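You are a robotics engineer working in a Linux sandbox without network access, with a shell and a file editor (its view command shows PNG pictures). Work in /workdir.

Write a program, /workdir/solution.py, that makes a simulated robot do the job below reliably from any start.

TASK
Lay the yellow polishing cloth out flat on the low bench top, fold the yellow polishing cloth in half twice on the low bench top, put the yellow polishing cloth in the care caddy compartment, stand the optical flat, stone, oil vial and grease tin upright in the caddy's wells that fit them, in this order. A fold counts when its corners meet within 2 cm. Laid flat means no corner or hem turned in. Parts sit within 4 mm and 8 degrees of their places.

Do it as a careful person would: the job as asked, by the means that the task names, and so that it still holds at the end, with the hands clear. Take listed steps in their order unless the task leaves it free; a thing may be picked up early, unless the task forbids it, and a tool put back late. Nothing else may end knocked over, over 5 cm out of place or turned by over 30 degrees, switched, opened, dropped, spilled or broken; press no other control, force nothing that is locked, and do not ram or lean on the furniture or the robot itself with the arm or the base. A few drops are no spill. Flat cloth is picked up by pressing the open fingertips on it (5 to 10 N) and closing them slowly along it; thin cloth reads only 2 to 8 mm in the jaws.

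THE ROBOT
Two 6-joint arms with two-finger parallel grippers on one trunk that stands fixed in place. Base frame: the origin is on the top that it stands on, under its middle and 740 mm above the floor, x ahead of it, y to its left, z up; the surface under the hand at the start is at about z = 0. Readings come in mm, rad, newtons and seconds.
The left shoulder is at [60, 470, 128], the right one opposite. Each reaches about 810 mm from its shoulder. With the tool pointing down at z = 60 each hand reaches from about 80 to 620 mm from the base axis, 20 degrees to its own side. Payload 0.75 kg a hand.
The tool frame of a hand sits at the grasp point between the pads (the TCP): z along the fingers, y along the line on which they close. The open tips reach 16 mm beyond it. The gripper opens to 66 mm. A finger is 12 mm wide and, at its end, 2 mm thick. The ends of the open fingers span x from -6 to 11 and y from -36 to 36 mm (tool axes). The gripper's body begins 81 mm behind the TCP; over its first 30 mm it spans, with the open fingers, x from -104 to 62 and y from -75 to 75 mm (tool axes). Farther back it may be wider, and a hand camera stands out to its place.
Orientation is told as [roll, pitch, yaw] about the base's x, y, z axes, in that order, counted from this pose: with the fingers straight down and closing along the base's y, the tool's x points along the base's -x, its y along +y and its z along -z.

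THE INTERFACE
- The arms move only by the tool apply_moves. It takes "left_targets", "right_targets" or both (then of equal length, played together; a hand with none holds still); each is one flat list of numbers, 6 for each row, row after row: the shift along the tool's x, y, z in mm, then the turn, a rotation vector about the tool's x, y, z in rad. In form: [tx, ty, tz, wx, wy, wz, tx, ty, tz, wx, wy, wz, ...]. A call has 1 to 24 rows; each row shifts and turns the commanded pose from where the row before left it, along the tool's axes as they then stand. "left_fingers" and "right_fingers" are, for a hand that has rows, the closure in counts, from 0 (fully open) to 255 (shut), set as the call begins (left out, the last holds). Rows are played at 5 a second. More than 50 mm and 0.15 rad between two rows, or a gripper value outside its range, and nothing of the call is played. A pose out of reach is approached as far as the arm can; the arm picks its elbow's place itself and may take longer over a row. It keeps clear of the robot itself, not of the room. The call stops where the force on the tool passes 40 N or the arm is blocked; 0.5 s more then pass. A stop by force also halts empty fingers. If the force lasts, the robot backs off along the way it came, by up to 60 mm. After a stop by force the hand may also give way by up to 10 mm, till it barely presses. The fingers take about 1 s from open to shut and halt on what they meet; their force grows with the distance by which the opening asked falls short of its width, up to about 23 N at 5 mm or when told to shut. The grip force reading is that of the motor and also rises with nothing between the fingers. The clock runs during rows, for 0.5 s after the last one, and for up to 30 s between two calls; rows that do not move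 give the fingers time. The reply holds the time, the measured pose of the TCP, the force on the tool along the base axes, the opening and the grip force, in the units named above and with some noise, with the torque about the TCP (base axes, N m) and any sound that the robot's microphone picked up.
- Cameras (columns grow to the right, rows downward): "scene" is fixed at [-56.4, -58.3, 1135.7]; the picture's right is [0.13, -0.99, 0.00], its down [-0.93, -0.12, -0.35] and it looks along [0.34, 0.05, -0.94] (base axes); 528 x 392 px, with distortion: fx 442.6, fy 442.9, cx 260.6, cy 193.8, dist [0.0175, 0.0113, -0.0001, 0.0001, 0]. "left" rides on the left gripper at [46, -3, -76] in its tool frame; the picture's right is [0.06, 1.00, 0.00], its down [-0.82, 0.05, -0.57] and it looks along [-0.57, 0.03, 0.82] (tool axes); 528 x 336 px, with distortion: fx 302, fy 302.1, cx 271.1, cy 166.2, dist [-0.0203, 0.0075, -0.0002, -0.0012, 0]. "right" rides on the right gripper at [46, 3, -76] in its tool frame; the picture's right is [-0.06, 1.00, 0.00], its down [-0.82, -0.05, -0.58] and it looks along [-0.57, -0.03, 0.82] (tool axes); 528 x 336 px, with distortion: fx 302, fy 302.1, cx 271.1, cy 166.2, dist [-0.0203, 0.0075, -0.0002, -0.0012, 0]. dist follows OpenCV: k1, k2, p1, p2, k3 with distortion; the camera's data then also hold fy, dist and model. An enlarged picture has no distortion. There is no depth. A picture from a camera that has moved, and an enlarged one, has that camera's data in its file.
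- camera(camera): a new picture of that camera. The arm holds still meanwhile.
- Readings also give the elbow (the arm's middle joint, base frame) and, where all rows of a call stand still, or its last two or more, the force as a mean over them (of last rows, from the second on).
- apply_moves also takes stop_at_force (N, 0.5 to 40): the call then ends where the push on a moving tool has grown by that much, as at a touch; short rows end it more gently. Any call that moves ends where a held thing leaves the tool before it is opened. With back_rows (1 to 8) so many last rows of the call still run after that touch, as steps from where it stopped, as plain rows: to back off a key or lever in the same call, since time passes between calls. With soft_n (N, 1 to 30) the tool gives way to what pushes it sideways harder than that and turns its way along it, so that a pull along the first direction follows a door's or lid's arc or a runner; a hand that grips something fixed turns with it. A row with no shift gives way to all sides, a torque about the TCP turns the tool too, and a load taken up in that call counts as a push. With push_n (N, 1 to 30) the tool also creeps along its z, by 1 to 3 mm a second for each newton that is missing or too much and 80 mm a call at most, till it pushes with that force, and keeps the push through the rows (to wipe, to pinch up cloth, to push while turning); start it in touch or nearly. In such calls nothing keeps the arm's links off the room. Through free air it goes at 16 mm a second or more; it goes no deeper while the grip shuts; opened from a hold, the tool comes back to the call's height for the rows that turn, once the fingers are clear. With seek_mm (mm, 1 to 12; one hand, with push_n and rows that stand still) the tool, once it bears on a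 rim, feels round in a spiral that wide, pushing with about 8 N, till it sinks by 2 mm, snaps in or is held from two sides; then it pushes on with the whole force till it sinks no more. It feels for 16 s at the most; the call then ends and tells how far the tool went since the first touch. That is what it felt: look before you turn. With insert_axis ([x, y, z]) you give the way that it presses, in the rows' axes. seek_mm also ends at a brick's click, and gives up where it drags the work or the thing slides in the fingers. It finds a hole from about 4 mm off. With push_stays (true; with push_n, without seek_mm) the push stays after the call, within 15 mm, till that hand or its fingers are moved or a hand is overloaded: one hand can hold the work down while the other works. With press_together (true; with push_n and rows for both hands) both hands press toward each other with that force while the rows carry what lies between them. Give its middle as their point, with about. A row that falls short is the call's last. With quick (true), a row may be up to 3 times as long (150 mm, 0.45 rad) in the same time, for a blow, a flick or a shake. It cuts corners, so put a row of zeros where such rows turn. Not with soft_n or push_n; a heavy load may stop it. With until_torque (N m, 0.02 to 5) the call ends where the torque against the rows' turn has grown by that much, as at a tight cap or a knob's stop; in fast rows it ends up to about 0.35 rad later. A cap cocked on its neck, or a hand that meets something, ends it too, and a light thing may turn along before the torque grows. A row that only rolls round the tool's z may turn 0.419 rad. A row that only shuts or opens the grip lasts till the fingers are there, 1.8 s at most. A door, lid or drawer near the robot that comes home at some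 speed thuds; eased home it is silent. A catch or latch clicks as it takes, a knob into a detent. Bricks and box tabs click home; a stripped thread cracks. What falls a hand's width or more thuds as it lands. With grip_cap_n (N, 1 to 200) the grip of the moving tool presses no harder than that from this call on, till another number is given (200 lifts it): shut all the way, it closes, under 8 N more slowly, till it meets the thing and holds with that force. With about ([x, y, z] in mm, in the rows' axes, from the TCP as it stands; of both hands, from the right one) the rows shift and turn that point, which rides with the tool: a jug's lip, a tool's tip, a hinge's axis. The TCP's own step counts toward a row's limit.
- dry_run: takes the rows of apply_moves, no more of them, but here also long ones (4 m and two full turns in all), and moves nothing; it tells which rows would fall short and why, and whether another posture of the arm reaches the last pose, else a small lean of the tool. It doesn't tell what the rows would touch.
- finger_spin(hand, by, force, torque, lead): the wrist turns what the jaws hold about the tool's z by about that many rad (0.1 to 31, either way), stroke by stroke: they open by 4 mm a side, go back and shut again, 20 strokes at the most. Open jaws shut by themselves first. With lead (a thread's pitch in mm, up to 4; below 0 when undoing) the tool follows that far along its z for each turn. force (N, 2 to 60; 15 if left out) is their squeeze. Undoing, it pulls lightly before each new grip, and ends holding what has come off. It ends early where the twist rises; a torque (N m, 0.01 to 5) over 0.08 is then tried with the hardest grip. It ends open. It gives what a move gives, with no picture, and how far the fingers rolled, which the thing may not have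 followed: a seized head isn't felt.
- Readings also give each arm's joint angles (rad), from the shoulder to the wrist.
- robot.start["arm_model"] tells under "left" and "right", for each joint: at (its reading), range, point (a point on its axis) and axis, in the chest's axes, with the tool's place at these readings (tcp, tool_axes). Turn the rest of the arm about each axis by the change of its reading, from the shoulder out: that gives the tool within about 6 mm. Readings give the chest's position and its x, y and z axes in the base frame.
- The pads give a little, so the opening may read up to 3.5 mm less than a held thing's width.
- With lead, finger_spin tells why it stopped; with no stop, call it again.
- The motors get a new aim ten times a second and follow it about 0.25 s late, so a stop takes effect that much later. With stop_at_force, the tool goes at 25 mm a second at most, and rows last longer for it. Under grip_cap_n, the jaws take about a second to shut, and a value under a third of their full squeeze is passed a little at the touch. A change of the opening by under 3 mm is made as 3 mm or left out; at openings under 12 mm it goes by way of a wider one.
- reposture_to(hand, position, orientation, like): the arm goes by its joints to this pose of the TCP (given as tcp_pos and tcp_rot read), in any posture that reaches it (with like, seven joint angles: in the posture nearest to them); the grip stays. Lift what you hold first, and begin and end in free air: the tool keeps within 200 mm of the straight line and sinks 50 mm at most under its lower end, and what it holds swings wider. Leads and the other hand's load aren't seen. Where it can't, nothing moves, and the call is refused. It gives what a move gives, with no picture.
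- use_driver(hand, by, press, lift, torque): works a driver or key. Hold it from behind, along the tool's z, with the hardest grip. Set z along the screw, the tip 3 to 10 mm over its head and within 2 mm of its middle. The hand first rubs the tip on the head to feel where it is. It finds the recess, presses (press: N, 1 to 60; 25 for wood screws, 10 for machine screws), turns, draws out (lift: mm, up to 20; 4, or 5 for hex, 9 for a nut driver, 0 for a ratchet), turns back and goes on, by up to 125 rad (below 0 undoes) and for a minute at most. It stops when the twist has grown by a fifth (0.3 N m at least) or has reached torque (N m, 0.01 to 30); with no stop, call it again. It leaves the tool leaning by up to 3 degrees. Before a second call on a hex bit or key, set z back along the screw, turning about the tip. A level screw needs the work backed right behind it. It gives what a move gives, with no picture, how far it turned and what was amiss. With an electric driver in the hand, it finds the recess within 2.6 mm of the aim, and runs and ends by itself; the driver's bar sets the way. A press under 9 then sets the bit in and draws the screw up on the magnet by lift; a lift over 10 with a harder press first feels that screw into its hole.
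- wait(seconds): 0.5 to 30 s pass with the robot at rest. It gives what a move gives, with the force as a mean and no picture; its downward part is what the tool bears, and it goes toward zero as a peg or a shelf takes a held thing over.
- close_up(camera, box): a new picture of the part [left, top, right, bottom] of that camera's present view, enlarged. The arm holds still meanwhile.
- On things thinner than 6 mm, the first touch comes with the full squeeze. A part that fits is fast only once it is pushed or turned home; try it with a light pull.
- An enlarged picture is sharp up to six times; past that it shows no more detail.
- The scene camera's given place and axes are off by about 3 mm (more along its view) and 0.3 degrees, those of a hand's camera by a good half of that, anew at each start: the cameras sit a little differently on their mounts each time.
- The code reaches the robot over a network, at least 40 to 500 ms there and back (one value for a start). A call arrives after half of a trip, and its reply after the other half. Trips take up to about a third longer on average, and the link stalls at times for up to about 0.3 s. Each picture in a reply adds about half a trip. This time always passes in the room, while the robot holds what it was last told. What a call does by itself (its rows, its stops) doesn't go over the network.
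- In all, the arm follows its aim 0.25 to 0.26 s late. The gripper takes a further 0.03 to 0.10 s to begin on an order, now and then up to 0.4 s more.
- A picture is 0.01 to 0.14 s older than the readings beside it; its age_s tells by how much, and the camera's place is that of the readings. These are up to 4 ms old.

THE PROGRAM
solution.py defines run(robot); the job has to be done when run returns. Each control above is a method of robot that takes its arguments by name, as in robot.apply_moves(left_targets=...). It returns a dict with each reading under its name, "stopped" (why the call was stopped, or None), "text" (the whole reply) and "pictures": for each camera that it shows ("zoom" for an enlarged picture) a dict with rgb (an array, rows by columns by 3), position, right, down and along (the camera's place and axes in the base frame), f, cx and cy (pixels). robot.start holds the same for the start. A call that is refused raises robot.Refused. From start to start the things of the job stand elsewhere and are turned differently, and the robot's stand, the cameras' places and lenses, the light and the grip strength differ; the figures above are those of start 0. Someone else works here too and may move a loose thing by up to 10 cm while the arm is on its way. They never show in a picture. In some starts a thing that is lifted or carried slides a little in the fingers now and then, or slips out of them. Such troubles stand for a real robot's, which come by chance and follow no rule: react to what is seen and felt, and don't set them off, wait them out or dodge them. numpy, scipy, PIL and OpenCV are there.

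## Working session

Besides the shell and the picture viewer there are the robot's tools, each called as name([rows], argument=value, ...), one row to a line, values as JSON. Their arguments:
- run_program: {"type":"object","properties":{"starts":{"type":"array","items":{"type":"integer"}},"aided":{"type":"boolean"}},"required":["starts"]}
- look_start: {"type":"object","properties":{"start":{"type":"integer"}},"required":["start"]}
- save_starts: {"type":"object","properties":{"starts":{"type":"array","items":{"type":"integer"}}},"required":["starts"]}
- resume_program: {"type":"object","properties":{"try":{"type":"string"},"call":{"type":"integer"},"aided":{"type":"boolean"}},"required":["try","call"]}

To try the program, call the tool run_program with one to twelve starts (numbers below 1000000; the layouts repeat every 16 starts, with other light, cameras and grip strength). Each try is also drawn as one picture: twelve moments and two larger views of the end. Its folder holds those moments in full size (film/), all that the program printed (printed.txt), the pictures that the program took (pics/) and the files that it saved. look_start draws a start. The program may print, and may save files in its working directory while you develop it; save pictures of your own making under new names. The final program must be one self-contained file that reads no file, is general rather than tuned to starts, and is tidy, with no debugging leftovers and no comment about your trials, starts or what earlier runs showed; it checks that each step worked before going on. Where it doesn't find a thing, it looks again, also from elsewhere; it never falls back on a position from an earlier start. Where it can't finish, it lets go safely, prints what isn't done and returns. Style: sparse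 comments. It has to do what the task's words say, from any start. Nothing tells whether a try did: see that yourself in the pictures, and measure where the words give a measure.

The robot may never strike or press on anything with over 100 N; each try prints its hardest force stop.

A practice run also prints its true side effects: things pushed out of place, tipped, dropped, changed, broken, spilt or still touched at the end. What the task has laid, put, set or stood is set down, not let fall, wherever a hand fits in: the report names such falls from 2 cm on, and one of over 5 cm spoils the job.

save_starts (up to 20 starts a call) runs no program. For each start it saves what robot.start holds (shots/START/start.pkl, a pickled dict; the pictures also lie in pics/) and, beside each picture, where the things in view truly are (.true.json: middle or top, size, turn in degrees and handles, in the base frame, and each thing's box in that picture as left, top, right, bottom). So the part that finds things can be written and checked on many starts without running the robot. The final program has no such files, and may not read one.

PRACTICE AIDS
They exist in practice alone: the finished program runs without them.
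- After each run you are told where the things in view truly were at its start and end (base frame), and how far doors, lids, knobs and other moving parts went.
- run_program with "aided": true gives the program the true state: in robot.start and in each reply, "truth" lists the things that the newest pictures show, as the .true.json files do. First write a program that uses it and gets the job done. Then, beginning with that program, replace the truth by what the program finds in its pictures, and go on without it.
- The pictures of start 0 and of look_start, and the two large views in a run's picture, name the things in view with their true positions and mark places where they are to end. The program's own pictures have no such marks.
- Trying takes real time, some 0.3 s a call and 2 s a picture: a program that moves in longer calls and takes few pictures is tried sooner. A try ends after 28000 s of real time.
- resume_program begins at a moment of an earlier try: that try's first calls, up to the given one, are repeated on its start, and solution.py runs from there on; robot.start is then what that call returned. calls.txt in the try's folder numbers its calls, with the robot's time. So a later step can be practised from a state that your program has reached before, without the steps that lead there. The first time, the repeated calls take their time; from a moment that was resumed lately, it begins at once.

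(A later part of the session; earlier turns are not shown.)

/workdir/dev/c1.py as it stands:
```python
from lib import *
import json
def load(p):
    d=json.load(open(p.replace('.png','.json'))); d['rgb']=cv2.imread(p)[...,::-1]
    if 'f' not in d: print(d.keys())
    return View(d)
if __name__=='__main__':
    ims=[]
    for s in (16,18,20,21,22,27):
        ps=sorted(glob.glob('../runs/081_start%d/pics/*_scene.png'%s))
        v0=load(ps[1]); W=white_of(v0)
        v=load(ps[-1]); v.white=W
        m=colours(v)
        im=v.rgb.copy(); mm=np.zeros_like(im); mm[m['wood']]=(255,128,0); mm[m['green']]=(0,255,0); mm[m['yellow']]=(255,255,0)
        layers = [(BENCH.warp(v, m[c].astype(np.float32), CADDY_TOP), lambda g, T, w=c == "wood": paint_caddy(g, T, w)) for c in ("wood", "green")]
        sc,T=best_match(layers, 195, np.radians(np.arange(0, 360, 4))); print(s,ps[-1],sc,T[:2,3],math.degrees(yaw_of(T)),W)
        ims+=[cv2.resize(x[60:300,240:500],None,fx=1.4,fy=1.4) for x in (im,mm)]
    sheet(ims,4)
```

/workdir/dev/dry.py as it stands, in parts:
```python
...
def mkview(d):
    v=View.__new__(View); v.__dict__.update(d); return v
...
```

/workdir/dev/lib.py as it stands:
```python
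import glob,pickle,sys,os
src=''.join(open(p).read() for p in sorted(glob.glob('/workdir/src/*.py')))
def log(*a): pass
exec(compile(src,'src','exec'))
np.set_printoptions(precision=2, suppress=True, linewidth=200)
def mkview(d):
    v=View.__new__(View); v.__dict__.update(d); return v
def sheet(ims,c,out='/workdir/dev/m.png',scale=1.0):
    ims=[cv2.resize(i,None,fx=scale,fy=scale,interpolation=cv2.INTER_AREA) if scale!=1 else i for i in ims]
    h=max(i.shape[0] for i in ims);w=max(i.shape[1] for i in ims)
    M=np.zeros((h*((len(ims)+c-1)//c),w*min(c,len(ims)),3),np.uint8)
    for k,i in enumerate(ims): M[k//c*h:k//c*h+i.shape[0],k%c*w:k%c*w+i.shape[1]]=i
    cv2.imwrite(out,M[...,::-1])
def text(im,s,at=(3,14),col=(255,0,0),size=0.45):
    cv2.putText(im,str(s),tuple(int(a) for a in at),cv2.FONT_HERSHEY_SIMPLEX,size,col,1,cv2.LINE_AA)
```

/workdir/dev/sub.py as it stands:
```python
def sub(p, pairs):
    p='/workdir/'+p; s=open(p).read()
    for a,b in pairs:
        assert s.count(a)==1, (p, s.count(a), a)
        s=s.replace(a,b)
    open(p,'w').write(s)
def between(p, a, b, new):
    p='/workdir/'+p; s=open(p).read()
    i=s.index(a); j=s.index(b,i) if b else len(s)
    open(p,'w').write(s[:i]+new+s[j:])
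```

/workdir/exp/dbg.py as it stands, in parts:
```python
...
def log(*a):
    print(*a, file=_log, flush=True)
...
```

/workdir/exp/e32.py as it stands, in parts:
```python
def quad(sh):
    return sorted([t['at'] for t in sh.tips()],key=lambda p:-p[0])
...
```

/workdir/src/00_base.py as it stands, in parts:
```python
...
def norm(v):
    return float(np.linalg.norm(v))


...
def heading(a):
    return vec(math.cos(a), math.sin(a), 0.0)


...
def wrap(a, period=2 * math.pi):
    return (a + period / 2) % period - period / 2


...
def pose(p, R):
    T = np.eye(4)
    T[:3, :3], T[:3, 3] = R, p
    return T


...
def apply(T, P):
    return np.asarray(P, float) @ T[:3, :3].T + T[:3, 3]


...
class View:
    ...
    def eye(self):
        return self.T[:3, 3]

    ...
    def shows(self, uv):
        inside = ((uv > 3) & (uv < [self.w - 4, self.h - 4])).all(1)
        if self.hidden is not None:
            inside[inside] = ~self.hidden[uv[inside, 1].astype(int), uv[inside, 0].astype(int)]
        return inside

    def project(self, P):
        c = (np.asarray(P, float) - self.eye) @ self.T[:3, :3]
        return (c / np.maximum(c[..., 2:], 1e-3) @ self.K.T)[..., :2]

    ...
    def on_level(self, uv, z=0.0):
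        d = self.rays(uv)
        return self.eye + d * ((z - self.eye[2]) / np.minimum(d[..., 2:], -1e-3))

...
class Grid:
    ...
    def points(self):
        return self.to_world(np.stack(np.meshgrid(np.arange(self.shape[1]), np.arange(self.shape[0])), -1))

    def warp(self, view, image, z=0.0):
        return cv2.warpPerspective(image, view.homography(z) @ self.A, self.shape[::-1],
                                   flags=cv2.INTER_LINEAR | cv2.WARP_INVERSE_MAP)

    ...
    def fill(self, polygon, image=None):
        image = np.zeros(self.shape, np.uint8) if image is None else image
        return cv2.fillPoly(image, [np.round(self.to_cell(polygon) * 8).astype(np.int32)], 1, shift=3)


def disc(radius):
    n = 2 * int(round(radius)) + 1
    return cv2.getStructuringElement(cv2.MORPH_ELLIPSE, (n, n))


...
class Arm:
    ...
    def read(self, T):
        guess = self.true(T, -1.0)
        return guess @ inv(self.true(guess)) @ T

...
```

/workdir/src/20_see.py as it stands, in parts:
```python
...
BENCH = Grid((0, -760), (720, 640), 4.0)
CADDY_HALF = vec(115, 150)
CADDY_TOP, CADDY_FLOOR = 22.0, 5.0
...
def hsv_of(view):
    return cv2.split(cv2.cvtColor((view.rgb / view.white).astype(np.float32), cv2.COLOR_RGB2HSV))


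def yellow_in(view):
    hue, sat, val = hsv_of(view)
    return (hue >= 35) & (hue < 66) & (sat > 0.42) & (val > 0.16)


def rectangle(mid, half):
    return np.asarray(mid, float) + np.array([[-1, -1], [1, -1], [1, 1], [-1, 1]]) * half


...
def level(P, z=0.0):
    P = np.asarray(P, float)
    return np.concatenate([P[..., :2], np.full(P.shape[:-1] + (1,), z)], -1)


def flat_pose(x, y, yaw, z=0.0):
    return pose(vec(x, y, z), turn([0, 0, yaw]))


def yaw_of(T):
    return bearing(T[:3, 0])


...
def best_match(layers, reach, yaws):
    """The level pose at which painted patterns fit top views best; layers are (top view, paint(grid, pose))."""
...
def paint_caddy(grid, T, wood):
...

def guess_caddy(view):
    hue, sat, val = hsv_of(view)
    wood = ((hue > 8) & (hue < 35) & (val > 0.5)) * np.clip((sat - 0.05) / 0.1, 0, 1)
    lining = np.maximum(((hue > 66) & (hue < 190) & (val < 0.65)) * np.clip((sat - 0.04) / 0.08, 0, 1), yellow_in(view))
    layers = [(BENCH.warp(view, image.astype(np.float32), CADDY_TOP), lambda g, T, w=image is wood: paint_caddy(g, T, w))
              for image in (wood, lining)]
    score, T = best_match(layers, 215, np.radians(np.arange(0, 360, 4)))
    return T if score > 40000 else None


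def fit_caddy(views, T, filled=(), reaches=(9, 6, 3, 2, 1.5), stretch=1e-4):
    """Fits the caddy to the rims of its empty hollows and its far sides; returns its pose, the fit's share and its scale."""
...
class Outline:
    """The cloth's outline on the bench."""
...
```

View /workdir/dev/m.png

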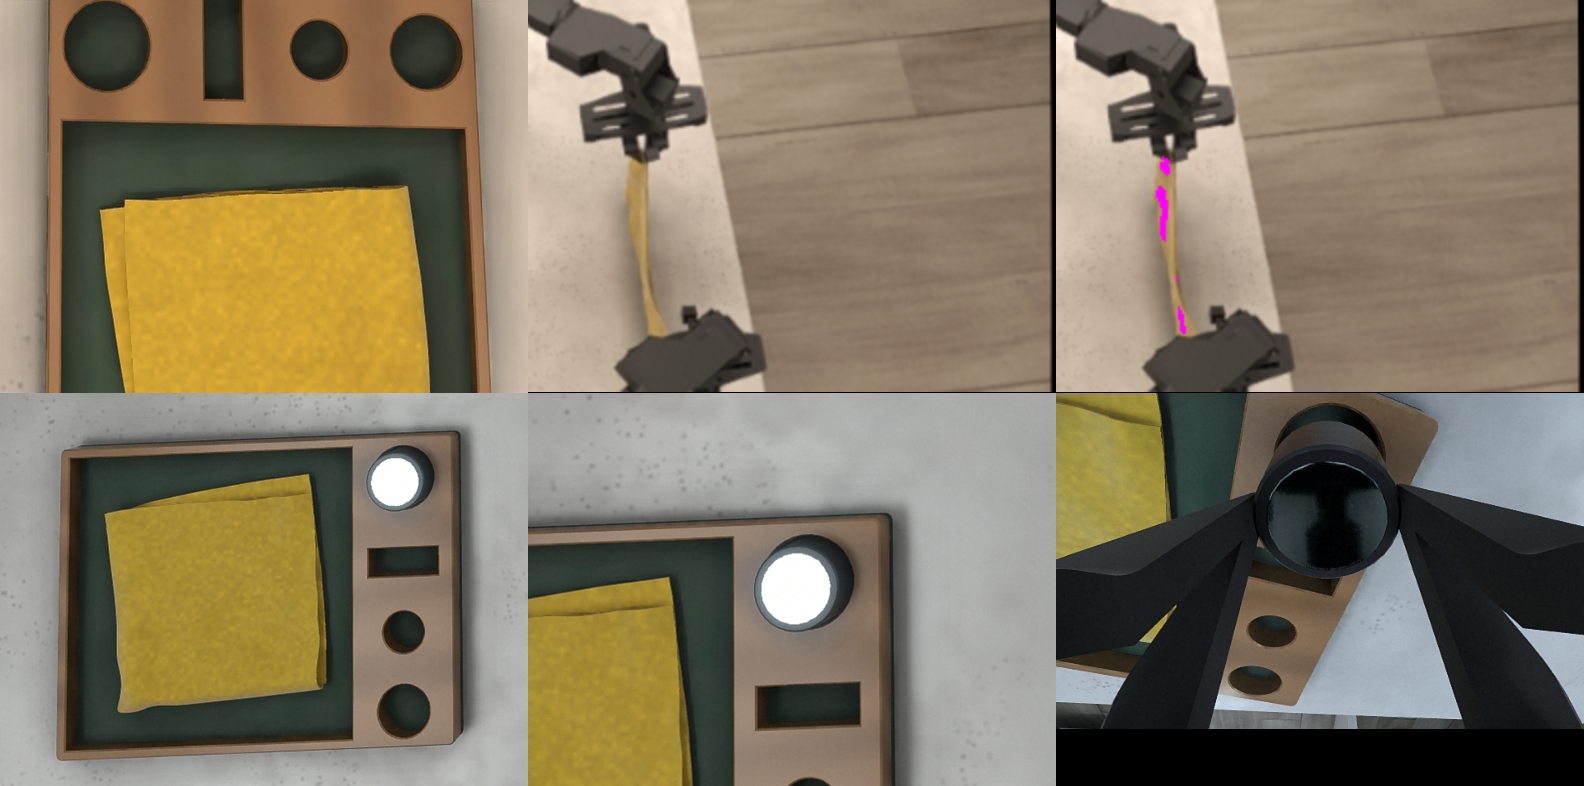

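```bash
cd /workdir/dev; cat > k2.py <<'E'
from c1 import *
ims=[]
d=pickle.load(open('../runs/082_start41/g2.pkl','rb')); v=mkview(d[0]); W=v.white
ps=sorted(glob.glob('../runs/082_start41/pics/*.png'),key=lambda p:int(p.split('/')[-1].split('_')[0]))
zs=[p for p in ps if 'zoom' in p]
best=min(zs,key=lambda p:abs(cv2.imread(p)[...,::-1].astype(int)-v.rgb).mean()); i=ps.index(best); print(ps[i-2:i+2],W)
for p in ps[i-2:i]:
  if 'scene' in p:
    s=load(p); s.white=W
    m=yellow_in(s); im=s.rgb.copy(); im[m]=(255,0,255); ims+= [s.rgb,im]
    o=Outline(s); print(o.area,o.points.min(0),o.points.max(0))
sheet(ims,2)
# hue / sat of the cloth in all starts
for d in sorted(glob.glob('../runs/08[12]_start*')):
    out=[]
    for f in sorted(glob.glob(d+'/[cfg]*[0-9].pkl'))[::3]:
        x=pickle.load(open(f,'rb')); v=mkview(x[0]); h,s,val=hsv_of(v)
        m=cv2.erode(cv2.morphologyEx(yellow_in(v).astype(np.uint8),cv2.MORPH_CLOSE,disc(4)),disc(3))>0
        out.append([*np.percentile(h[m],[0.5,50,99.5]),*np.percentile(s[m],[0.5,50])])
    if out: out=np.array(out); print(d[-11:],out[:,0].min().round(),np.median(out[:,1]).round(),out[:,2].max().round(),out[:,3].min().round(2),np.median(out[:,4]).round(2))
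E
python3 k2.py
```

```text
['../runs/082_start41/pics/821_right.png', '../runs/082_start41/pics/825_scene.png', '../runs/082_start41/pics/826_zoom.png', '../runs/082_start41/pics/827_scene.png'] [229. 211. 191.]
16750.0 [ 322. -537.] [ 494. -424.]
081_start16 39.0 46.0 48.0 0.42 0.7
081_start18 34.0 47.0 48.0 0.42 0.7
081_start19 33.0 47.0 49.0 0.42 0.7
081_start20 40.0 46.0 47.0 0.41 0.7
081_start21 41.0 47.0 48.0 0.47 0.69
081_start22 40.0 46.0 48.0 0.42 0.68
081_start23 41.0 46.0 48.0 0.41 0.71
081_start25 40.0 46.0 48.0 0.41 0.7
081_start27 40.0 47.0 48.0 0.39 0.7
081_start28 40.0 47.0 48.0 0.44 0.7
081_start29 41.0 46.0 47.0 0.43 0.72
081_start30 41.0 47.0 49.0 0.39 0.71
082_start32 40.0 46.0 48.0 0.4 0.71
082_start33 40.0 47.0 49.0 0.42 0.7
082_start34 40.0 47.0 48.0 0.4 0.69
082_start35 40.0 46.0 48.0 0.43 0.7
082_start36 33.0 47.0 48.0 0.41 0.69
082_start37 41.0 47.0 48.0 0.42 0.7
082_start38 40.0 47.0 48.0 0.39 0.7
082_start39 41.0 47.0 48.0 0.37 0.7
082_start40 40.0 46.0 48.0 0.39 0.69
082_start41 40.0 47.0 47.0 0.39 0.7
082_start42 34.0 47.0 48.0 0.42 0.69
082_start43 39.0 47.0 48.0 0.41 0.69
```

View /workdir/dev/m.png

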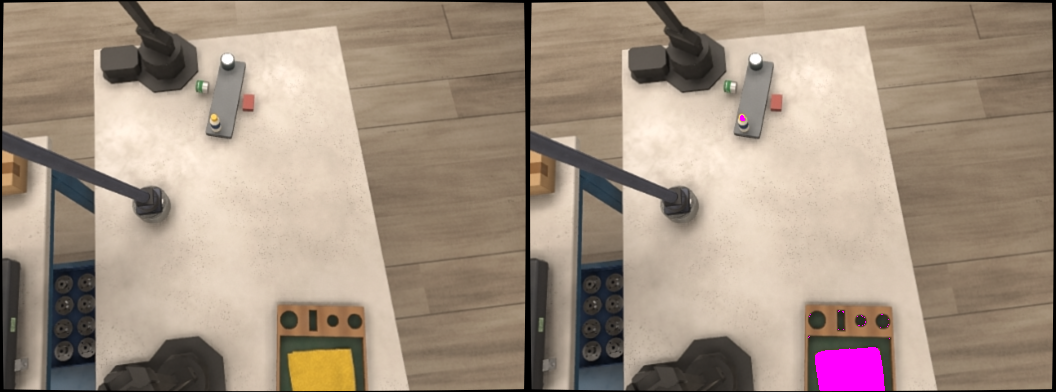

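```bash
cd /workdir/dev; cat > k3.py <<'E'
from c1 import *
import re
for d in sorted(glob.glob('../runs/08[12]_start*'))+sorted(glob.glob('../shots/*')):
    ps=sorted(glob.glob(d+'/pics/*_scene.png'))
    if not ps: continue
    v=load(ps[0]); out=[]
    for x,z in ((280,22),(520,22),(400,80)):
        ys=np.arange(-1100,0,5.); P=np.c_[ys*0+x,ys,ys*0+z]; out.append(int(ys[v.shows(v.project(P))].min()))
    for x,z in ((150,22),(400,22)):
        ys=np.arange(0,1100,5.); P=np.c_[ys*0+x,ys,ys*0+z]; out.append(int(ys[v.shows(v.project(P))].max()))
    c=''
    if os.path.exists(d+'/log.txt'):
        L=re.findall(r'^caddy (\[.*?\]) (\S+)',open(d+'/log.txt').read(),re.M); c=str(L[0])+str(L[-1])
    print(d[-11:],v.w,v.h,v.eye.round(),out,c)
E
python3 k3.py; cat dry.py
```

```text
081_start16 528 392 [  44. -126. 1149.] [-730, -675, -665, 695, 855] ('[ 406.1 -160.8]', '160.4')('[ 387.5 -431.6]', '69.3')
081_start18 528 392 [ 111.   16. 1251.] [-895, -965, -890, 830, 785] ('[ 404.5 -247.9]', '142.2')('[ 403.6 -512.1]', '142.5')
081_start19 528 392 [ 469.  -10. 1189.] [-790, -840, -780, 1095, 980] ('[ 449.8 -213.9]', '9.9')('[ 407.9 -461.1]', '10.4')
081_start20 528 392 [ 274.   33. 1193.] [-840, -650, -835, 1040, 915] ('[ 348.5 -205. ]', '-12.6')('[ 375.3 -517.1]', '-12.6')
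081_start21 528 392 [ 352. -115. 1214.] [-830, -655, -710, 1095, 1095] ('[ 370.7 -265.3]', '-151.7')('[ 374.  -462.7]', '-151.6')
081_start22 528 392 [ 374.  100. 1232.] [-820, -945, -835, 800, 675] ('[ 423.  -295.3]', '-83.4')('[ 411.9 -510.2]', '-83.2')
081_start23 528 392 [  98. -175. 1166.] [-630, -805, -700, 1095, 1050] ('[ 384.7 -201.7]', '-68.5')('[ 382.6 -429.6]', '-67.3')
081_start25 528 392 [-142. -174. 1143.] [-810, -795, -770, 770, 930] ('[ 451.9 -246.5]', '-8.0')('[ 411.8 -481. ]', '-8.1')
081_start27 528 392 [ 310. -168. 1181.] [-725, -760, -715, 920, 885] ('[ 384.8 -233.1]', '-73.2')('[ 380.  -223.3]', '-73.6')
081_start28 528 392 [ 374. -224. 1219.] [-790, -820, -775, 865, 830] ('[ 446.1 -308.9]', '10.7')('[ 409.5 -452.8]', '11.1')
081_start29 528 392 [  65.   61. 1160.] [-1100, -1100, -1080, 1095, 1095] ('[ 397.  -159.2]', '-126.8')('[ 395.5 -518.5]', '-126.4')
081_start30 528 392 [  71. -197. 1186.] [-705, -755, -780, 980, 1095] ('[ 369.1 -194. ]', '-32.8')('[ 371.7 -197.2]', '-34.3')
082_start32 528 392 [  -5.   -8. 1151.] [-705, -735, -685, 680, 735] ('[ 407.3 -158.2]', '160.8')('[ 405.8 -450.3]', '160.3')
082_start33 528 392 [ 337.   11. 1167.] [-770, -565, -630, 860, 1080] ('[ 445.1 -188.4]', '6.3')('[ 443.  -183.8]', '6.1')
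082_start34 528 392 [-155. -171. 1162.] [-775, -760, -735, 730, 880] ('[ 413.2 -251.6]', '142.5')('[ 409.7 -518.4]', '142.6')
082_start35 528 392 [ 144.  -32. 1180.] [-1015, -945, -925, 1000, 1095] ('[ 456.2 -204.6]', '10.2')('[ 409.9 -454.7]', '10.2')
082_start36 528 392 [ 234.   40. 1197.] [-805, -755, -790, 955, 870] ('[ 351.9 -210.8]', '-13.0')('[ 349.4 -213.8]', '-11.9')
082_start37 528 392 [ 358.   64. 1218.] [-740, -675, -670, 820, 840] ('[ 374.9 -263. ]', '-151.8')('[ 379.5 -465.3]', '-152.2')
082_start38 528 392 [-155. -258. 1526.] [-870, -805, -810, 765, 925] ('[ 431.  -288.7]', '-83.3')('[ 408.9 -501.6]', '-83.1')
082_start39 528 392 [ 472. -184. 1161.] [-730, -535, -610, 785, 985] ('[ 375.8 -195.7]', '-68.6')('[ 373.6 -192.7]', '-68.8')
082_start40 528 392 [ 571.   -1. 1151.] [-745, -720, -695, 930, 835] ('[ 429.4 -218.3]', '19.4')('[ 409.7 -465. ]', '19.5')
082_start41 528 392 [ 267. -338. 1169.] [-500, -530, -510, 680, 650] ('[ 442.8 -237.8]', '-7.9')('[ 408.8 -469.4]', '-7.7')
082_start42 528 392 [ 481.  167. 1146.] [-1100, -955, -1040, 870, 705] ('[ 371.2 -110.3]', '-147.6')('[ 371.6 -112.3]', '-147.0')
082_start43 528 392 [ -42.  104. 1178.] [-725, -790, -720, 810, 820] ('[ 382.3 -233.8]', '-73.0')('[ 384.  -234.3]', '-72.9')
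../shots/0 528 392 [ -56.  -58. 1136.] [-690, -705, -665, 640, 725] 
../shots/1 528 392 [  75. -192. 1146.] [-695, -690, -705, 720, 955] 
../shots/10 528 392 [ 106.   54. 1159.] [-1100, -1100, -1075, 1095, 1095] 
../shots/11 528 392 [ 540.  -62. 1174.] [-795, -740, -785, 1095, 1000] 
../shots/12 528 392 [-158.  -20. 1182.] [-670, -725, -670, 575, 625] 
../shots/13 528 392 [ 135.   27. 1169.] [-890, -730, -760, 1095, 980] 
../shots/14 528 392 [-285.   20. 1459.] [-760, -805, -755, 745, 785] 
../shots/15 528 392 [ 131.  -75. 1155.] [-900, -835, -825, 835, 955] 
../shots/2 528 392 [ 551. -214. 1171.] [-990, -780, -945, 1095, 1095] 
../shots/3 528 392 [ -86. -198. 1134.] [-645, -590, -590, 655, 865] 
../shots/4 528 392 [-169.  -67. 1145.] [-760, -780, -735, 695, 770] 
../shots/5 528 392 [-248. -114. 1516.] [-790, -785, -760, 765, 860] 
../shots/6 528 392 [  45.  -16. 1591.] [-790, -790, -760, 765, 805] 
../shots/7 528 392 [ -13.  -14. 1170.] [-705, -730, -685, 685, 750] 
../shots/8 528 392 [ 214. -275. 1175.] [-545, -635, -580, 990, 895] 
../shots/9 528 392 [  -0. -214. 1174.] [-740, -675, -680, 625, 820] 
import sys,pickle,glob
exec(compile(open('/workdir/solution.py').read(),'solution.py','exec'))
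def mkview(d):
    v=View.__new__(View); v.__dict__.update(d); return v
class Robot:
    class Refused(Exception): pass
    def __init__(s,k):
        s.start=pickle.load(open(f'/workdir/shots/{k}/start.pkl','rb')); s.st={k:v for k,v in s.start.items() if k!='pictures'}; s.st['text']=''; s.st['stopped']=None
    def T(s,h): return pose(s.st[h+'_tcp_pos'],Rotation.from_euler('xyz',s.st[h+'_tcp_rot']).as_matrix()@DOWN_AXES)
    def put(s,h,T):
        s.st[h+'_tcp_pos']=T[:3,3].tolist(); s.st[h+'_tcp_rot']=Rotation.from_matrix(T[:3,:3]@DOWN_AXES).as_euler('xyz').tolist()
    def apply_moves(s,**a):
        n=0
        for h in HANDS:
            if h+'_targets' in a:
                T=s.T(h); rows=np.reshape(a[h+'_targets'],(-1,6)); n=len(rows); assert 1<=n<=24
                for r in rows:
                    assert norm(r[:3])<=50 and norm(r[3:])<=0.15,(r,)
                    T=T@pose(r[:3],turn(r[3:]))
                if 'push_n' in a: T=shifted(T,-UP*tip_of(T)[2])
                s.put(h,T)
                if h+'_fingers' in a: s.st[h+'_grip_width']=max(2.7,66*(1-a[h+'_fingers']/255))
        s.st['time_s']+=0.2*n+0.9
        return dict(s.st)
    def reposture_to(s,hand,position,orientation,like=None):
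        s.st[hand+'_tcp_pos']=position; s.st[hand+'_tcp_rot']=orientation; return dict(s.st)
    def camera(s,camera): return {**s.st,'pictures':s.start['pictures']}
def dry(k,run,files):
    robot=Robot(k); rig=Rig(robot); bench=Bench(rig)
    bench.home,bench.caddy,bench.board,bench.parts,y=pickle.load(open('/workdir/runs/%s/bench.pkl'%run,'rb'))
    cloth=Cloth(bench); files=list(files)
    def load(f):
        d,white,tr=pickle.load(open('/workdir/runs/%s.pkl'%f,'rb'))[:3]; robot.st['truth']=list(tr.values()); rig.state['truth']=robot.st['truth']; return mkview(d)
    cur=[load(files[0])]
    def look(z=2.0):
        rig.park(); cur[0]=load(files.pop(0) if len(files)>1 else files[0]); cloth.outline=Outline(cur[0],z); return cloth.outline
    cloth.look=look; rig.zoom=lambda P: cur[0]; bench.find_caddy=lambda *a: bench.caddy
    return rig,bench,cloth
```

```bash
cd /workdir/dev; cp -r ../src ../src_082; cat > ed.py <<'E'
from sub import *
sub('src/20_see.py',[('def guess_caddy(view):\n','def guess_caddy(view, last=None):\n    """The caddy\'s rough pose; if it was seen before, it is turned about as it was and may be partly out of view."""\n'),
('''    score, T = best_match(layers, 215, np.radians(np.arange(0, 360, 4)))
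    return T if score > 40000 else None''','''    yaws = np.radians(np.arange(0, 360, 4)) if last is None else yaw_of(last) + np.radians(np.arange(-32, 33, 2))
    score, T = best_match(layers, 215, yaws)
    return T if score > (40000 if last is None else 15000) else None''')])
E
python3 ed.py; cat > k4.py <<'E'
from c1 import *
import re
for s in (32,33,34,35,36,37,38,39,40,41,42,43):
    d='../runs/082_start%d'%s
    ps=sorted(glob.glob(d+'/pics/*_scene.png'),key=lambda p:int(p.split('/')[-1].split('_')[0]))
    W=pickle.load(open(d+'/c00.pkl','rb'))[1]
    for p in ps[::-1][:12]:
        v=load(p); v.white=W; T=guess_caddy(v)
        if T is not None and T[1,3]<-400: break
    T0=fit_caddy([v],T,[],stretch=0.01)[0]; out=[]
    uv=np.stack(np.meshgrid(np.arange(v.w),np.arange(v.h)),-1); Y=v.on_level(uv,22)[...,1]
    for cut in (-60,-20,20,50,80):
        u=copy.copy(v); u.rgb=v.rgb.copy(); u.rgb[Y<T0[1,3]+cut]=0; u.hidden=Y<T0[1,3]+cut+6
        G=guess_caddy(u,T0)
        if G is None: out.append('None'); continue
        F,sh,_=fit_caddy([u],G,[],stretch=0.01)
        out.append('%d/%d %.1f/%.1f %.2f'%(norm((G-T0)[:2,3]),math.degrees(wrap(yaw_of(G)-yaw_of(T0))),norm((F-T0)[:2,3]),math.degrees(wrap(yaw_of(F)-yaw_of(T0))),sh))
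    print(s,T0[:2,3].round(),round(math.degrees(yaw_of(T0))),' | '.join(out))
E
python3 k4.py
```

```text
32 [ 406. -449.] 160 2/2 0.3/0.1 0.77 | 2/2 0.5/0.1 0.79 | 3/0 0.6/0.0 0.84 | 370/-18 367.0/-17.5 0.04 | 370/-18 367.0/-17.5 0.04
33 [ 407. -425.] 7 2/0 0.1/-0.1 0.42 | 2/0 0.2/-0.2 0.41 | 2/0 0.2/-0.2 0.41 | 2/0 0.1/-0.1 0.40 | 2/0 1.7/-0.0 0.35
34 [ 411. -518.] 142 2/0 0.2/0.1 0.56 | 2/0 0.5/0.3 0.60 | 506/-15 508.5/-15.5 0.10 | 506/-15 508.5/-15.5 0.10 | 506/-15 508.5/-15.5 0.10
35 [ 410. -452.] 10 2/0 0.4/-0.0 0.74 | 2/0 0.5/-0.0 0.73 | 2/0 0.6/-0.0 0.74 | 2/0 0.7/-0.1 0.72 | 462/27 461.8/28.3 0.08
36 [ 369. -525.] -11 1/0 0.0/0.0 0.63 | 1/0 0.0/0.1 0.63 | 1/0 0.1/0.0 0.61 | 1/0 0.2/0.1 0.59 | 1/0 1.8/-0.0 0.53
37 [ 379. -467.] -152 1/0 0.1/0.1 0.83 | 1/0 0.2/-0.0 0.84 | 1/0 0.2/0.0 0.89 | 419/24 419.2/20.5 0.08 | 419/24 419.2/20.5 0.08
38 [ 410. -501.] -83 1/0 0.2/0.0 0.91 | 1/0 0.2/0.0 0.91 | 1/0 0.1/0.0 0.90 | 449/31 451.3/32.9 0.07 | 449/31 451.3/32.9 0.07
39 [ 377. -432.] -68 1/0 0.4/0.3 0.43 | 1/0 0.6/0.3 0.45 | 1/0 0.7/0.3 0.52 | 1/0 1.8/0.3 0.52 | None
40 [ 408. -466.] 19 1/0 0.2/-0.0 0.74 | 1/0 0.2/-0.1 0.75 | 464/-9 454.5/-11.8 0.11 | 464/-9 454.5/-11.8 0.11 | 464/-9 454.5/-11.8 0.11
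41 [ 408. -468.] -8 0/0 0.1/0.0 0.65 | 0/0 0.2/0.1 0.64 | 0/0 0.3/0.1 0.64 | 0/0 0.4/0.1 0.64 | 463/-31 462.8/-32.2 0.05
42 [ 379. -476.] -147 0/0 0.3/0.0 0.77 | 0/0 0.2/-0.0 0.86 | 3/0 0.2/-0.0 0.92 | 3/0 2.0/-0.0 0.99 | None
43 [ 383. -441.] -72 1/0 0.0/0.0 0.69 | 1/0 0.1/0.0 0.69 | 1/0 0.0/0.0 0.76 | 4/0 0.5/0.1 0.77 | None
```

```bash
cd /workdir/dev; cat > ed.py <<'E'
from sub import *
between('src/20_see.py','def guess_caddy','def fit_caddy','''def guess_caddy(view, expected=None):
    """The caddy's rough pose. Near where it is expected, a part of it is enough."""
    hue, sat, val = hsv_of(view)
    wood = ((hue > 8) & (hue < 35) & (val > 0.5)) * np.clip((sat - 0.05) / 0.1, 0, 1)
    lining = np.maximum(((hue > 66) & (hue < 190) & (val < 0.65)) * np.clip((sat - 0.04) / 0.08, 0, 1), yellow_in(view))
    near, yaws, enough = True, np.radians(np.arange(0, 360, 4)), 40000
    if expected is not None:
        near = BENCH.fill(apply(expected, level(rectangle((0, 0), CADDY_HALF + 40))))
        yaws, enough = yaw_of(expected) + np.radians(np.arange(-20, 21, 2)), 8000
    layers = [(BENCH.warp(view, image.astype(np.float32), CADDY_TOP) * near, lambda g, T, w=image is wood: paint_caddy(g, T, w))
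              for image in (wood, lining)]
    score, T = best_match(layers, 215, yaws)
    return T if score > enough else None


''')
E
python3 ed.py; python3 k4.py; cat > k5.py <<'E'
from c1 import *
# wrong expectations: does a displaced caddy give a wrong but accepted fit?
rng=np.random.default_rng(0)
for s in (32,33,34,35,36,37,38,39,40,41,42,43):
    d='../runs/082_start%d'%s
    ps=sorted(glob.glob(d+'/pics/*_scene.png'),key=lambda p:int(p.split('/')[-1].split('_')[0]))
    W=pickle.load(open(d+'/c00.pkl','rb'))[1]
    for p in ps[::-1][:12]:
        v=load(p); v.white=W; T=guess_caddy(v)
        if T is not None and T[1,3]<-400: break
    T0=fit_caddy([v],T,[],stretch=0.01)[0]; out=[]
    for r,dy in ((100,0),(100,0),(100,0),(60,15),(100,30),(250,0)):
        a=rng.random()*6.28; E=flat_pose(*(T0[:3,3]+r*heading(a))[:2],yaw_of(T0)+math.radians(dy))
        G=guess_caddy(v,E)
        if G is None: out.append('None'); continue
        F,sh,_=fit_caddy([v],G,[],stretch=0.01)
        out.append('%.0f/%.0f %.2f'%(norm((F-T0)[:2,3]),math.degrees(wrap(yaw_of(F)-yaw_of(T0))),sh))
    print(s,' | '.join(out))
E
python3 k5.py
```

```text
32 [ 406. -449.] 160 2/2 0.3/0.1 0.77 | 2/2 0.5/0.1 0.79 | 3/0 0.6/0.0 0.84 | 2/-2 0.8/0.0 0.89 | 2/-2 0.7/-0.0 0.96
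33 [ 407. -425.] 7 2/0 0.1/-0.1 0.42 | 2/0 0.2/-0.2 0.41 | 2/0 0.2/-0.2 0.41 | 2/0 0.1/-0.1 0.40 | 2/0 1.7/-0.0 0.35
34 [ 411. -518.] 142 2/0 0.2/0.1 0.56 | 2/0 0.5/0.3 0.60 | 2/0 0.4/0.3 0.57 | 2/0 0.4/0.2 0.57 | 2/2 0.4/0.2 0.57
35 [ 410. -452.] 10 2/0 0.4/-0.0 0.74 | 2/0 0.5/-0.0 0.73 | 2/0 0.6/-0.0 0.74 | 2/0 0.7/-0.1 0.72 | 1/2 0.7/-0.2 0.67
36 [ 369. -525.] -11 1/0 0.0/0.0 0.63 | 1/0 0.0/0.1 0.63 | 1/0 0.1/0.0 0.61 | 1/0 0.2/0.1 0.59 | 1/0 1.8/-0.0 0.53
37 [ 379. -467.] -152 1/0 0.1/0.1 0.83 | 1/0 0.2/-0.0 0.84 | 1/0 0.2/0.0 0.89 | 1/0 0.2/0.0 0.95 | 1/0 0.8/0.1 1.00
38 [ 410. -501.] -83 1/0 0.2/0.0 0.91 | 1/0 0.2/0.0 0.91 | 1/0 0.1/0.0 0.90 | 1/0 0.3/0.1 0.93 | 6/-2 0.4/0.1 0.97
39 [ 377. -432.] -68 1/0 0.4/0.3 0.43 | 1/0 0.6/0.3 0.45 | 1/0 0.7/0.3 0.52 | 1/0 1.8/0.3 0.52 | 1/0 4.5/-0.0 0.71
40 [ 408. -466.] 19 1/0 0.2/-0.0 0.74 | 1/0 0.2/-0.1 0.75 | 1/0 0.2/-0.0 0.76 | 1/0 0.2/-0.1 0.74 | 1/0 0.5/0.1 0.72
41 [ 408. -468.] -8 0/0 0.1/0.0 0.65 | 0/0 0.2/0.1 0.64 | 0/0 0.3/0.1 0.64 | 0/0 0.4/0.1 0.64 | 0/0 0.1/0.1 0.57
42 [ 379. -476.] -147 0/0 0.3/0.0 0.77 | 0/0 0.2/-0.0 0.86 | 3/0 0.2/-0.0 0.92 | 3/0 2.0/-0.0 0.99 | 3/0 2.0/-0.1 0.99
43 [ 383. -441.] -72 1/0 0.0/0.0 0.69 | 1/0 0.1/0.0 0.69 | 1/0 0.0/0.0 0.76 | 4/0 0.5/0.1 0.77 | 1/0 0.9/0.1 0.70
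32 0/-0 0.78 | 0/-0 0.79 | 0/-0 0.79 | 0/-0 0.78 | 13/5 0.11 | 0/-0 0.79
33 0/-0 0.44 | 0/0 0.44 | 0/-0 0.44 | 0/0 0.44 | 4/5 0.06 | None
34 0/-0 0.59 | 0/0 0.60 | 0/-0 0.59 | 0/-0 0.59 | 23/15 0.04 | 0/-0 0.59
35 0/0 0.63 | 0/-0 0.63 | 0/0 0.63 | 0/0 0.63 | 24/13 0.06 | 0/0 0.63
36 0/-0 0.57 | 0/-0 0.57 | 0/-0 0.57 | 0/-0 0.57 | 23/13 0.06 | 0/-0 0.57
37 0/0 0.84 | 0/-0 0.84 | 0/0 0.84 | 0/-0 0.84 | 13/5 0.14 | 0/-0 0.84
38 0/0 0.76 | 0/-0 0.77 | 0/-0 0.77 | 0/-0 0.77 | 6/6 0.07 | 0/-0 0.76
39 0/-0 0.44 | 0/-0 0.44 | 0/-0 0.44 | 0/-0 0.44 | 11/7 0.07 | 0/-0 0.44
40 0/-0 0.67 | 0/-0 0.67 | 0/-0 0.67 | 0/-0 0.67 | 4/2 0.19 | None
41 0/0 0.66 | 0/0 0.66 | 0/0 0.66 | 0/0 0.66 | 0/0 0.64 | 125/-21 0.03
42 0/0 0.59 | 0/-0 0.59 | 0/-0 0.59 | 0/0 0.59 | 24/14 0.07 | 0/0 0.59
43 0/0 0.62 | 0/-0 0.62 | 0/-0 0.62 | 0/-0 0.62 | 9/6 0.08 | 0/-0 0.40
```

```bash
cd /workdir/dev; cat > k6.py <<'E'
from lib import *
import re
R=[]
for d in sorted(glob.glob('../runs/08[12]_start*')):
    txt=open(d+'/log.txt').read()
    for m in re.finditer(r'c\d+ area (\d+) t (\S+) call \d+\n   quad[^\n]*\n(?: pair [^\n]*False\n)* pair (\S+) [^\n]* (\d+) True\n  plan \(array\(\[(.*?)\]\), array\(\[(.*?)\]\)[^\n]*\n((?:.*\n)*?)c\d+ \[[^\n]*\n(?=c\d+ area (\d+) t (\S+))',txt):
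        g=m.groups(); sl=np.array(g[4].split(','),float); gaps=re.findall(r'gap (\d+) (\d+)',g[6]); w=re.findall(r'\), ([\d.]+)\)',g[6].split('\n')[0])
        R.append((int(g[0])/97969,int(g[7])/97969,float(g[2]),int(g[3]),sl,[int(a)-int(b) for a,b in gaps],'STOP' in g[6],w,float(g[8])-float(g[1]),d[-11:]))
for r in sorted(R,key=lambda r:r[0]):
    if r[0]<0.62: print('%.2f -> %.2f worth %.1f span %d'%r[:4],r[4].astype(int),r[5],'STOP'*r[6],*r[7],'%.0fs'%r[8],r[9])
E
python3 k6.py; grep -h "^caddy" ../runs/08[12]_start*/log.txt | awk '{print $(NF-1)}' | sort -n | head -12 | tr '\n' ' '
```

```text
0.22 -> 0.33 worth 5.0 span 313 [0 0] [4, 2, 3]  4.0 3.2 54s 082_start41
0.25 -> 0.34 worth 4.6 span 313 [0 0] [1] STOP 2.6 2.8 61s 081_start25
0.25 -> 0.23 worth 5.2 span 313 [ 0 90] [38, 22, -40]  6.8 3.2 60s 081_start25
0.26 -> 0.57 worth 5.2 span 313 [0 0] [40, 21, -4]  6.4 4.3 58s 082_start38
0.26 -> 0.29 worth 4.1 span 313 [ 0 30] [49, 24, -1]  6.0 2.0 60s 081_start19
0.26 -> 0.47 worth 4.4 span 313 [ 0 60] [53, 28, -5]  4.1 4.4 67s 081_start23
0.26 -> 0.51 worth 4.7 span 313 [ 0 60] [40, 14, -14]  9.4 3.6 64s 082_start35
0.26 -> 0.21 worth 4.3 span 313 [ 0 90] [65, 31, -20]  7.4 3.0 60s 081_start23
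0.26 -> 0.15 worth 4.8 span 313 [ 0 90] [57, 34, -114] STOP 3.8 4.8 77s 082_start39
0.27 -> 0.26 worth 4.7 span 313 [0 0] [41, 22, -4]  4.6 8.4 52s 082_start38
0.29 -> 0.26 worth 4.9 span 313 [0 0] [24, -2, -5]  2.6 3.6 52s 082_start40
0.29 -> 0.20 worth 5.5 span 313 [0 0] [42, 24, -1]  11.1 3.9 51s 081_start19
0.33 -> 0.88 worth 6.0 span 313 [0 0] [29, 2, -9]  3.1 3.7 64s 081_start28
0.33 -> 0.41 worth 4.7 span 313 [-30   0] [8, 1, -8]  8.6 3.2 54s 082_start41
0.33 -> 0.33 worth 5.7 span 313 [0 0] [-2, 1, 0]  2.6 3.0 60s 082_start40
0.35 -> 0.96 worth 5.0 span 313 [0 0] [0, 10, 3]  11.0 3.1 54s 081_start25
0.35 -> 0.35 worth 5.1 span 313 [60  0] [0, 0, 4]  3.2 2.9 50s 081_start25
0.35 -> 0.35 worth 5.7 span 313 [0 0] [0, 0, 5]  3.2 7.4 54s 081_start25
0.38 -> 0.38 worth 4.7 span 268 [0 0] []  3.7 0.0 38s 081_start25
0.38 -> 0.50 worth 5.9 span 313 [0 0] [-3, 2, 6]  3.8 3.1 53s 082_start41
0.38 -> 0.81 worth 5.8 span 313 [ 0 60] [17, 15, 7]  2.6 2.3 67s 082_start37
0.39 -> 0.72 worth 5.8 span 313 [0 0] [17, 19, -8]  7.4 8.6 57s 081_start21
0.40 -> 0.81 worth 4.1 span 202 [-30   0] [6, 8, 0]  2.8 4.2 58s 082_start34
0.42 -> 0.83 worth 5.9 span 313 [0 0] [19, -5, -1]  8.5 3.7 55s 082_start35
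0.42 -> 0.65 worth 6.3 span 313 [0 0] [8, 6, 2]  2.8 4.0 70s 082_start39
0.42 -> 0.60 worth 6.4 span 313 [  0 -30] [2, 2, 7]  2.6 3.0 63s 081_start23
0.43 -> 0.44 worth 4.4 span 271 [0 0] []  2.0 3.1 55s 081_start28
0.44 -> 0.67 worth 6.3 span 313 [0 0] [2, 2, 6]  2.8 9.0 58s 082_start34
0.44 -> 0.39 worth 5.6 span 313 [0 0] [6, 5, 4]  4.5 6.8 55s 081_start21
0.44 -> 0.78 worth 6.0 span 313 [0 0] [1, 5, 6]  2.0 3.4 64s 081_start28
0.44 -> 0.80 worth 7.4 span 313 [  0 -30] [3, 2, 5]  2.4 3.2 58s 082_start32
0.45 -> 0.47 worth 5.7 span 313 [0 0] [6, 6, 7]  10.1 4.3 62s 082_start33
0.45 -> 0.54 worth 6.9 span 313 [0 0] [4, 4, 6]  3.2 2.8 64s 082_start32
0.45 -> 0.42 worth 6.1 span 313 [0 0] [4, 0, 4]  3.6 2.8 58s 082_start34
0.45 -> 0.59 worth 4.6 span 244 [0 0] [-2, 4, 3]  3.3 2.7 63s 081_start16
0.46 -> 0.51 worth 4.0 span 247 [0 0] [1, -1, 2]  3.6 4.2 59s 082_start35
0.46 -> 0.47 worth 3.6 span 278 [-30   0] [2, 0, -1]  2.3 4.0 68s 082_start40
0.46 -> 0.60 worth 7.1 span 313 [0 0] [0, 2, 8]  3.4 7.6 52s 081_start25
0.46 -> 0.50 worth 7.1 span 313 [-30   0] [6, 9, 0]  3.0 3.3 65s 081_start23
0.47 -> 0.77 worth 6.9 span 313 [0 0] [3, 1, 4]  3.1 3.1 62s 082_start33
0.47 -> 0.50 worth 7.5 span 313 [30  0] [6, 11, -1]  4.1 3.3 64s 081_start23
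0.47 -> 0.48 worth 4.5 span 261 [-30   0] [2, 0, 1]  3.8 3.8 59s 082_start41
0.48 -> 0.46 worth 4.3 span 273 [0 0] [-1, -1, 7]  4.2 4.1 57s 082_start35
0.48 -> 0.75 worth 6.2 span 313 [30  0] [21, -4, 0]  2.7 3.5 64s 081_start18
0.48 -> 0.94 worth 6.0 span 313 [0 0] [2, 0, 8]  3.0 3.6 64s 082_start43
0.48 -> 0.96 worth 6.6 span 313 [0 0] [2, 2, 2]  2.4 3.4 52s 081_start25
0.48 -> 0.85 worth 6.3 span 313 [0 0] [-1, 2, 8]  2.5 3.0 70s 082_start39
0.48 -> 0.83 worth 6.2 span 313 [-30   0] [1, 2, -1]  9.9 2.7 61s 081_start28
0.48 -> 0.88 worth 6.5 span 313 [0 0] [2, 3, 4]  3.6 3.1 64s 081_start20
0.48 -> 0.49 worth 5.2 span 313 [0 0] [31, 2, -12]  3.8 3.8 61s 082_start41
0.49 -> 0.22 worth 5.8 span 313 [0 0] [9, -1] STOP 2.9 3.2 62s 081_start19
0.49 -> 0.67 worth 4.9 span 313 [0 0] [0, 5, 1]  3.1 4.1 52s 082_start41
0.49 -> 0.48 worth 5.6 span 313 [0 0] [-5, 3, 3]  3.2 3.8 51s 081_start25
0.49 -> 0.90 worth 5.5 span 313 [0 0] [3, 3, 5]  2.6 4.0 68s 082_start37
0.50 -> 0.45 worth 6.4 span 313 [0 0] [0, 1, 7]  2.8 3.4 60s 082_start34
0.50 -> 0.88 worth 5.8 span 313 [0 0] [-1, 2, 13]  10.8 3.0 64s 081_start27
0.50 -> 0.98 worth 6.4 span 313 [0 0] [1, 3, -2]  3.1 3.1 57s 081_start19
0.50 -> 0.94 worth 5.9 span 313 [0 0] [2, 4, 3]  4.4 2.0 64s 081_start19
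0.50 -> 0.93 worth 7.5 span 313 [0 0] [7, 6, 1]  3.7 2.6 55s 081_start23
0.50 -> 0.53 worth 3.0 span 209 [0 0] [-2, 0, 8]  3.3 3.0 65s 081_start23
0.50 -> 0.77 worth 5.6 span 313 [30  0] [0, 3, 7]  2.2 3.2 61s 082_start42
0.50 -> 0.94 worth 7.2 span 313 [0 0] [-3, -1, 8]  3.8 2.7 54s 082_start41
0.51 -> 0.50 worth 4.4 span 275 [0 0] [-1, -2, 6]  3.6 8.0 56s 082_start35
0.51 -> 0.86 worth 6.9 span 313 [0 0] [-1, 1, 7]  2.7 3.5 71s 081_start29
0.51 -> 0.93 worth 7.3 span 313 [0 0] [0, 2, 8] STOP 4.0 3.2 58s 082_start32
0.51 -> 0.99 worth 6.2 span 313 [0 0] [0, -1, 1]  2.9 2.9 59s 082_start38
0.51 -> 0.48 worth 4.8 span 285 [0 0] [0, 4, 7]  6.5 3.6 52s 082_start35
0.51 -> 0.70 worth 5.9 span 313 [0 0] [6, 9, -1]  3.6 6.3 69s 082_start40
0.51 -> 0.75 worth 7.5 span 313 [-30   0] [4, 4, 1]  3.9 2.7 70s 081_start16
0.51 -> 0.86 worth 7.4 span 313 [0 0] [-1, 2, 12]  8.6 2.7 63s 081_start29
0.52 -> 0.89 worth 7.3 span 313 [0 0] [-1, 0, 11]  3.4 3.1 54s 081_start30
0.53 -> 0.97 worth 7.6 span 313 [0 0] [-4, 4, 6]  2.7 2.7 75s 082_start36
0.53 -> 0.96 worth 5.3 span 313 [0 0] [-2, 7, -1]  2.2 2.2 53s 081_start23
0.53 -> 0.87 worth 7.1 span 313 [30  0] [3, 4, 7]  2.2 3.2 62s 081_start22
0.54 -> 0.89 worth 7.5 span 313 [0 0] [-1, -1, 10]  2.7 3.4 60s 081_start28
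0.54 -> 0.95 worth 7.4 span 313 [60  0] [4, 5, 0]  4.0 7.2 66s 082_start32
0.54 -> 0.56 worth 6.1 span 313 [0 0] [3, 1, 2]  4.3 3.1 63s 081_start29
0.54 -> 0.96 worth 4.9 span 272 [0 0] [-3, 2, 11]  3.3 2.8 54s 081_start21
0.54 -> 0.54 worth 7.6 span 313 [0 0] [] STOP 6.8 2.0 50s 081_start28
0.54 -> 0.46 worth 4.3 span 223 [0 0] [13, 21, -3]  11.2 3.2 52s 082_start32
0.55 -> 0.95 worth 6.0 span 313 [0 0] [4, 5, 5]  3.1 2.6 65s 081_start19
0.56 -> 0.74 worth 6.4 span 313 [0 0] [1, 6, -1]  4.7 3.1 68s 081_start29
0.57 -> 0.97 worth 6.9 span 313 [ 0 30] [8, 2, -3]  2.9 2.9 59s 082_start38
0.57 -> 0.87 worth 3.9 span 280 [0 0] [-3, 1, 2]  2.6 3.0 70s 082_start40
0.58 -> 0.35 worth 5.7 span 313 [0 0] [1, -3, 9]  3.0 2.8 51s 081_start25
0.58 -> 0.92 worth 6.6 span 313 [0 0] [0, 1, 0]  8.2 7.2 52s 081_start25
0.59 -> 0.29 worth 7.7 span 313 [30  0] [5] STOP 3.6 2.6 72s 082_start40
0.59 -> 0.97 worth 6.0 span 313 [0 0] [1, -1, 4]  2.8 2.8 55s 081_start21
0.59 -> 0.98 worth 7.5 span 313 [-60   0] [10, 10, 4]  2.1 2.7 71s 081_start16
0.60 -> 0.96 worth 7.2 span 313 [0 0] [1, 6, 0]  2.2 2.2 59s 081_start23
0.60 -> 0.99 worth 6.4 span 313 [0 0] [4, 3, 2]  2.6 3.0 54s 081_start23
0.60 -> 0.98 worth 5.7 span 313 [0 0] [7, 4, 6]  2.5 2.2 53s 082_start42
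0.60 -> 0.98 worth 7.1 span 313 [0 0] [-2, -2, 6]  3.1 3.1 60s 082_start34
0.60 -> 0.58 worth 6.2 span 313 [0 0] []  0.0 3.4 39s 081_start25
0.60 -> 0.96 worth 7.0 span 313 [0 0] [2, -1, 4]  2.9 2.9 53s 082_start42
0.61 -> 1.00 worth 7.3 span 313 [0 0] [-1, -2, 12]  2.8 2.8 57s 082_start32
0.61 -> 1.00 worth 6.2 span 313 [0 0] [3, 3, 0]  3.0 3.0 56s 081_start23
0.62 -> 1.00 worth 6.6 span 313 [0 0] [2, 5, 0]  2.7 2.7 54s 081_start18
0.33 0.44 0.46 0.46 0.47 0.47 0.5 0.5 0.52 0.55 0.7 0.7 
```

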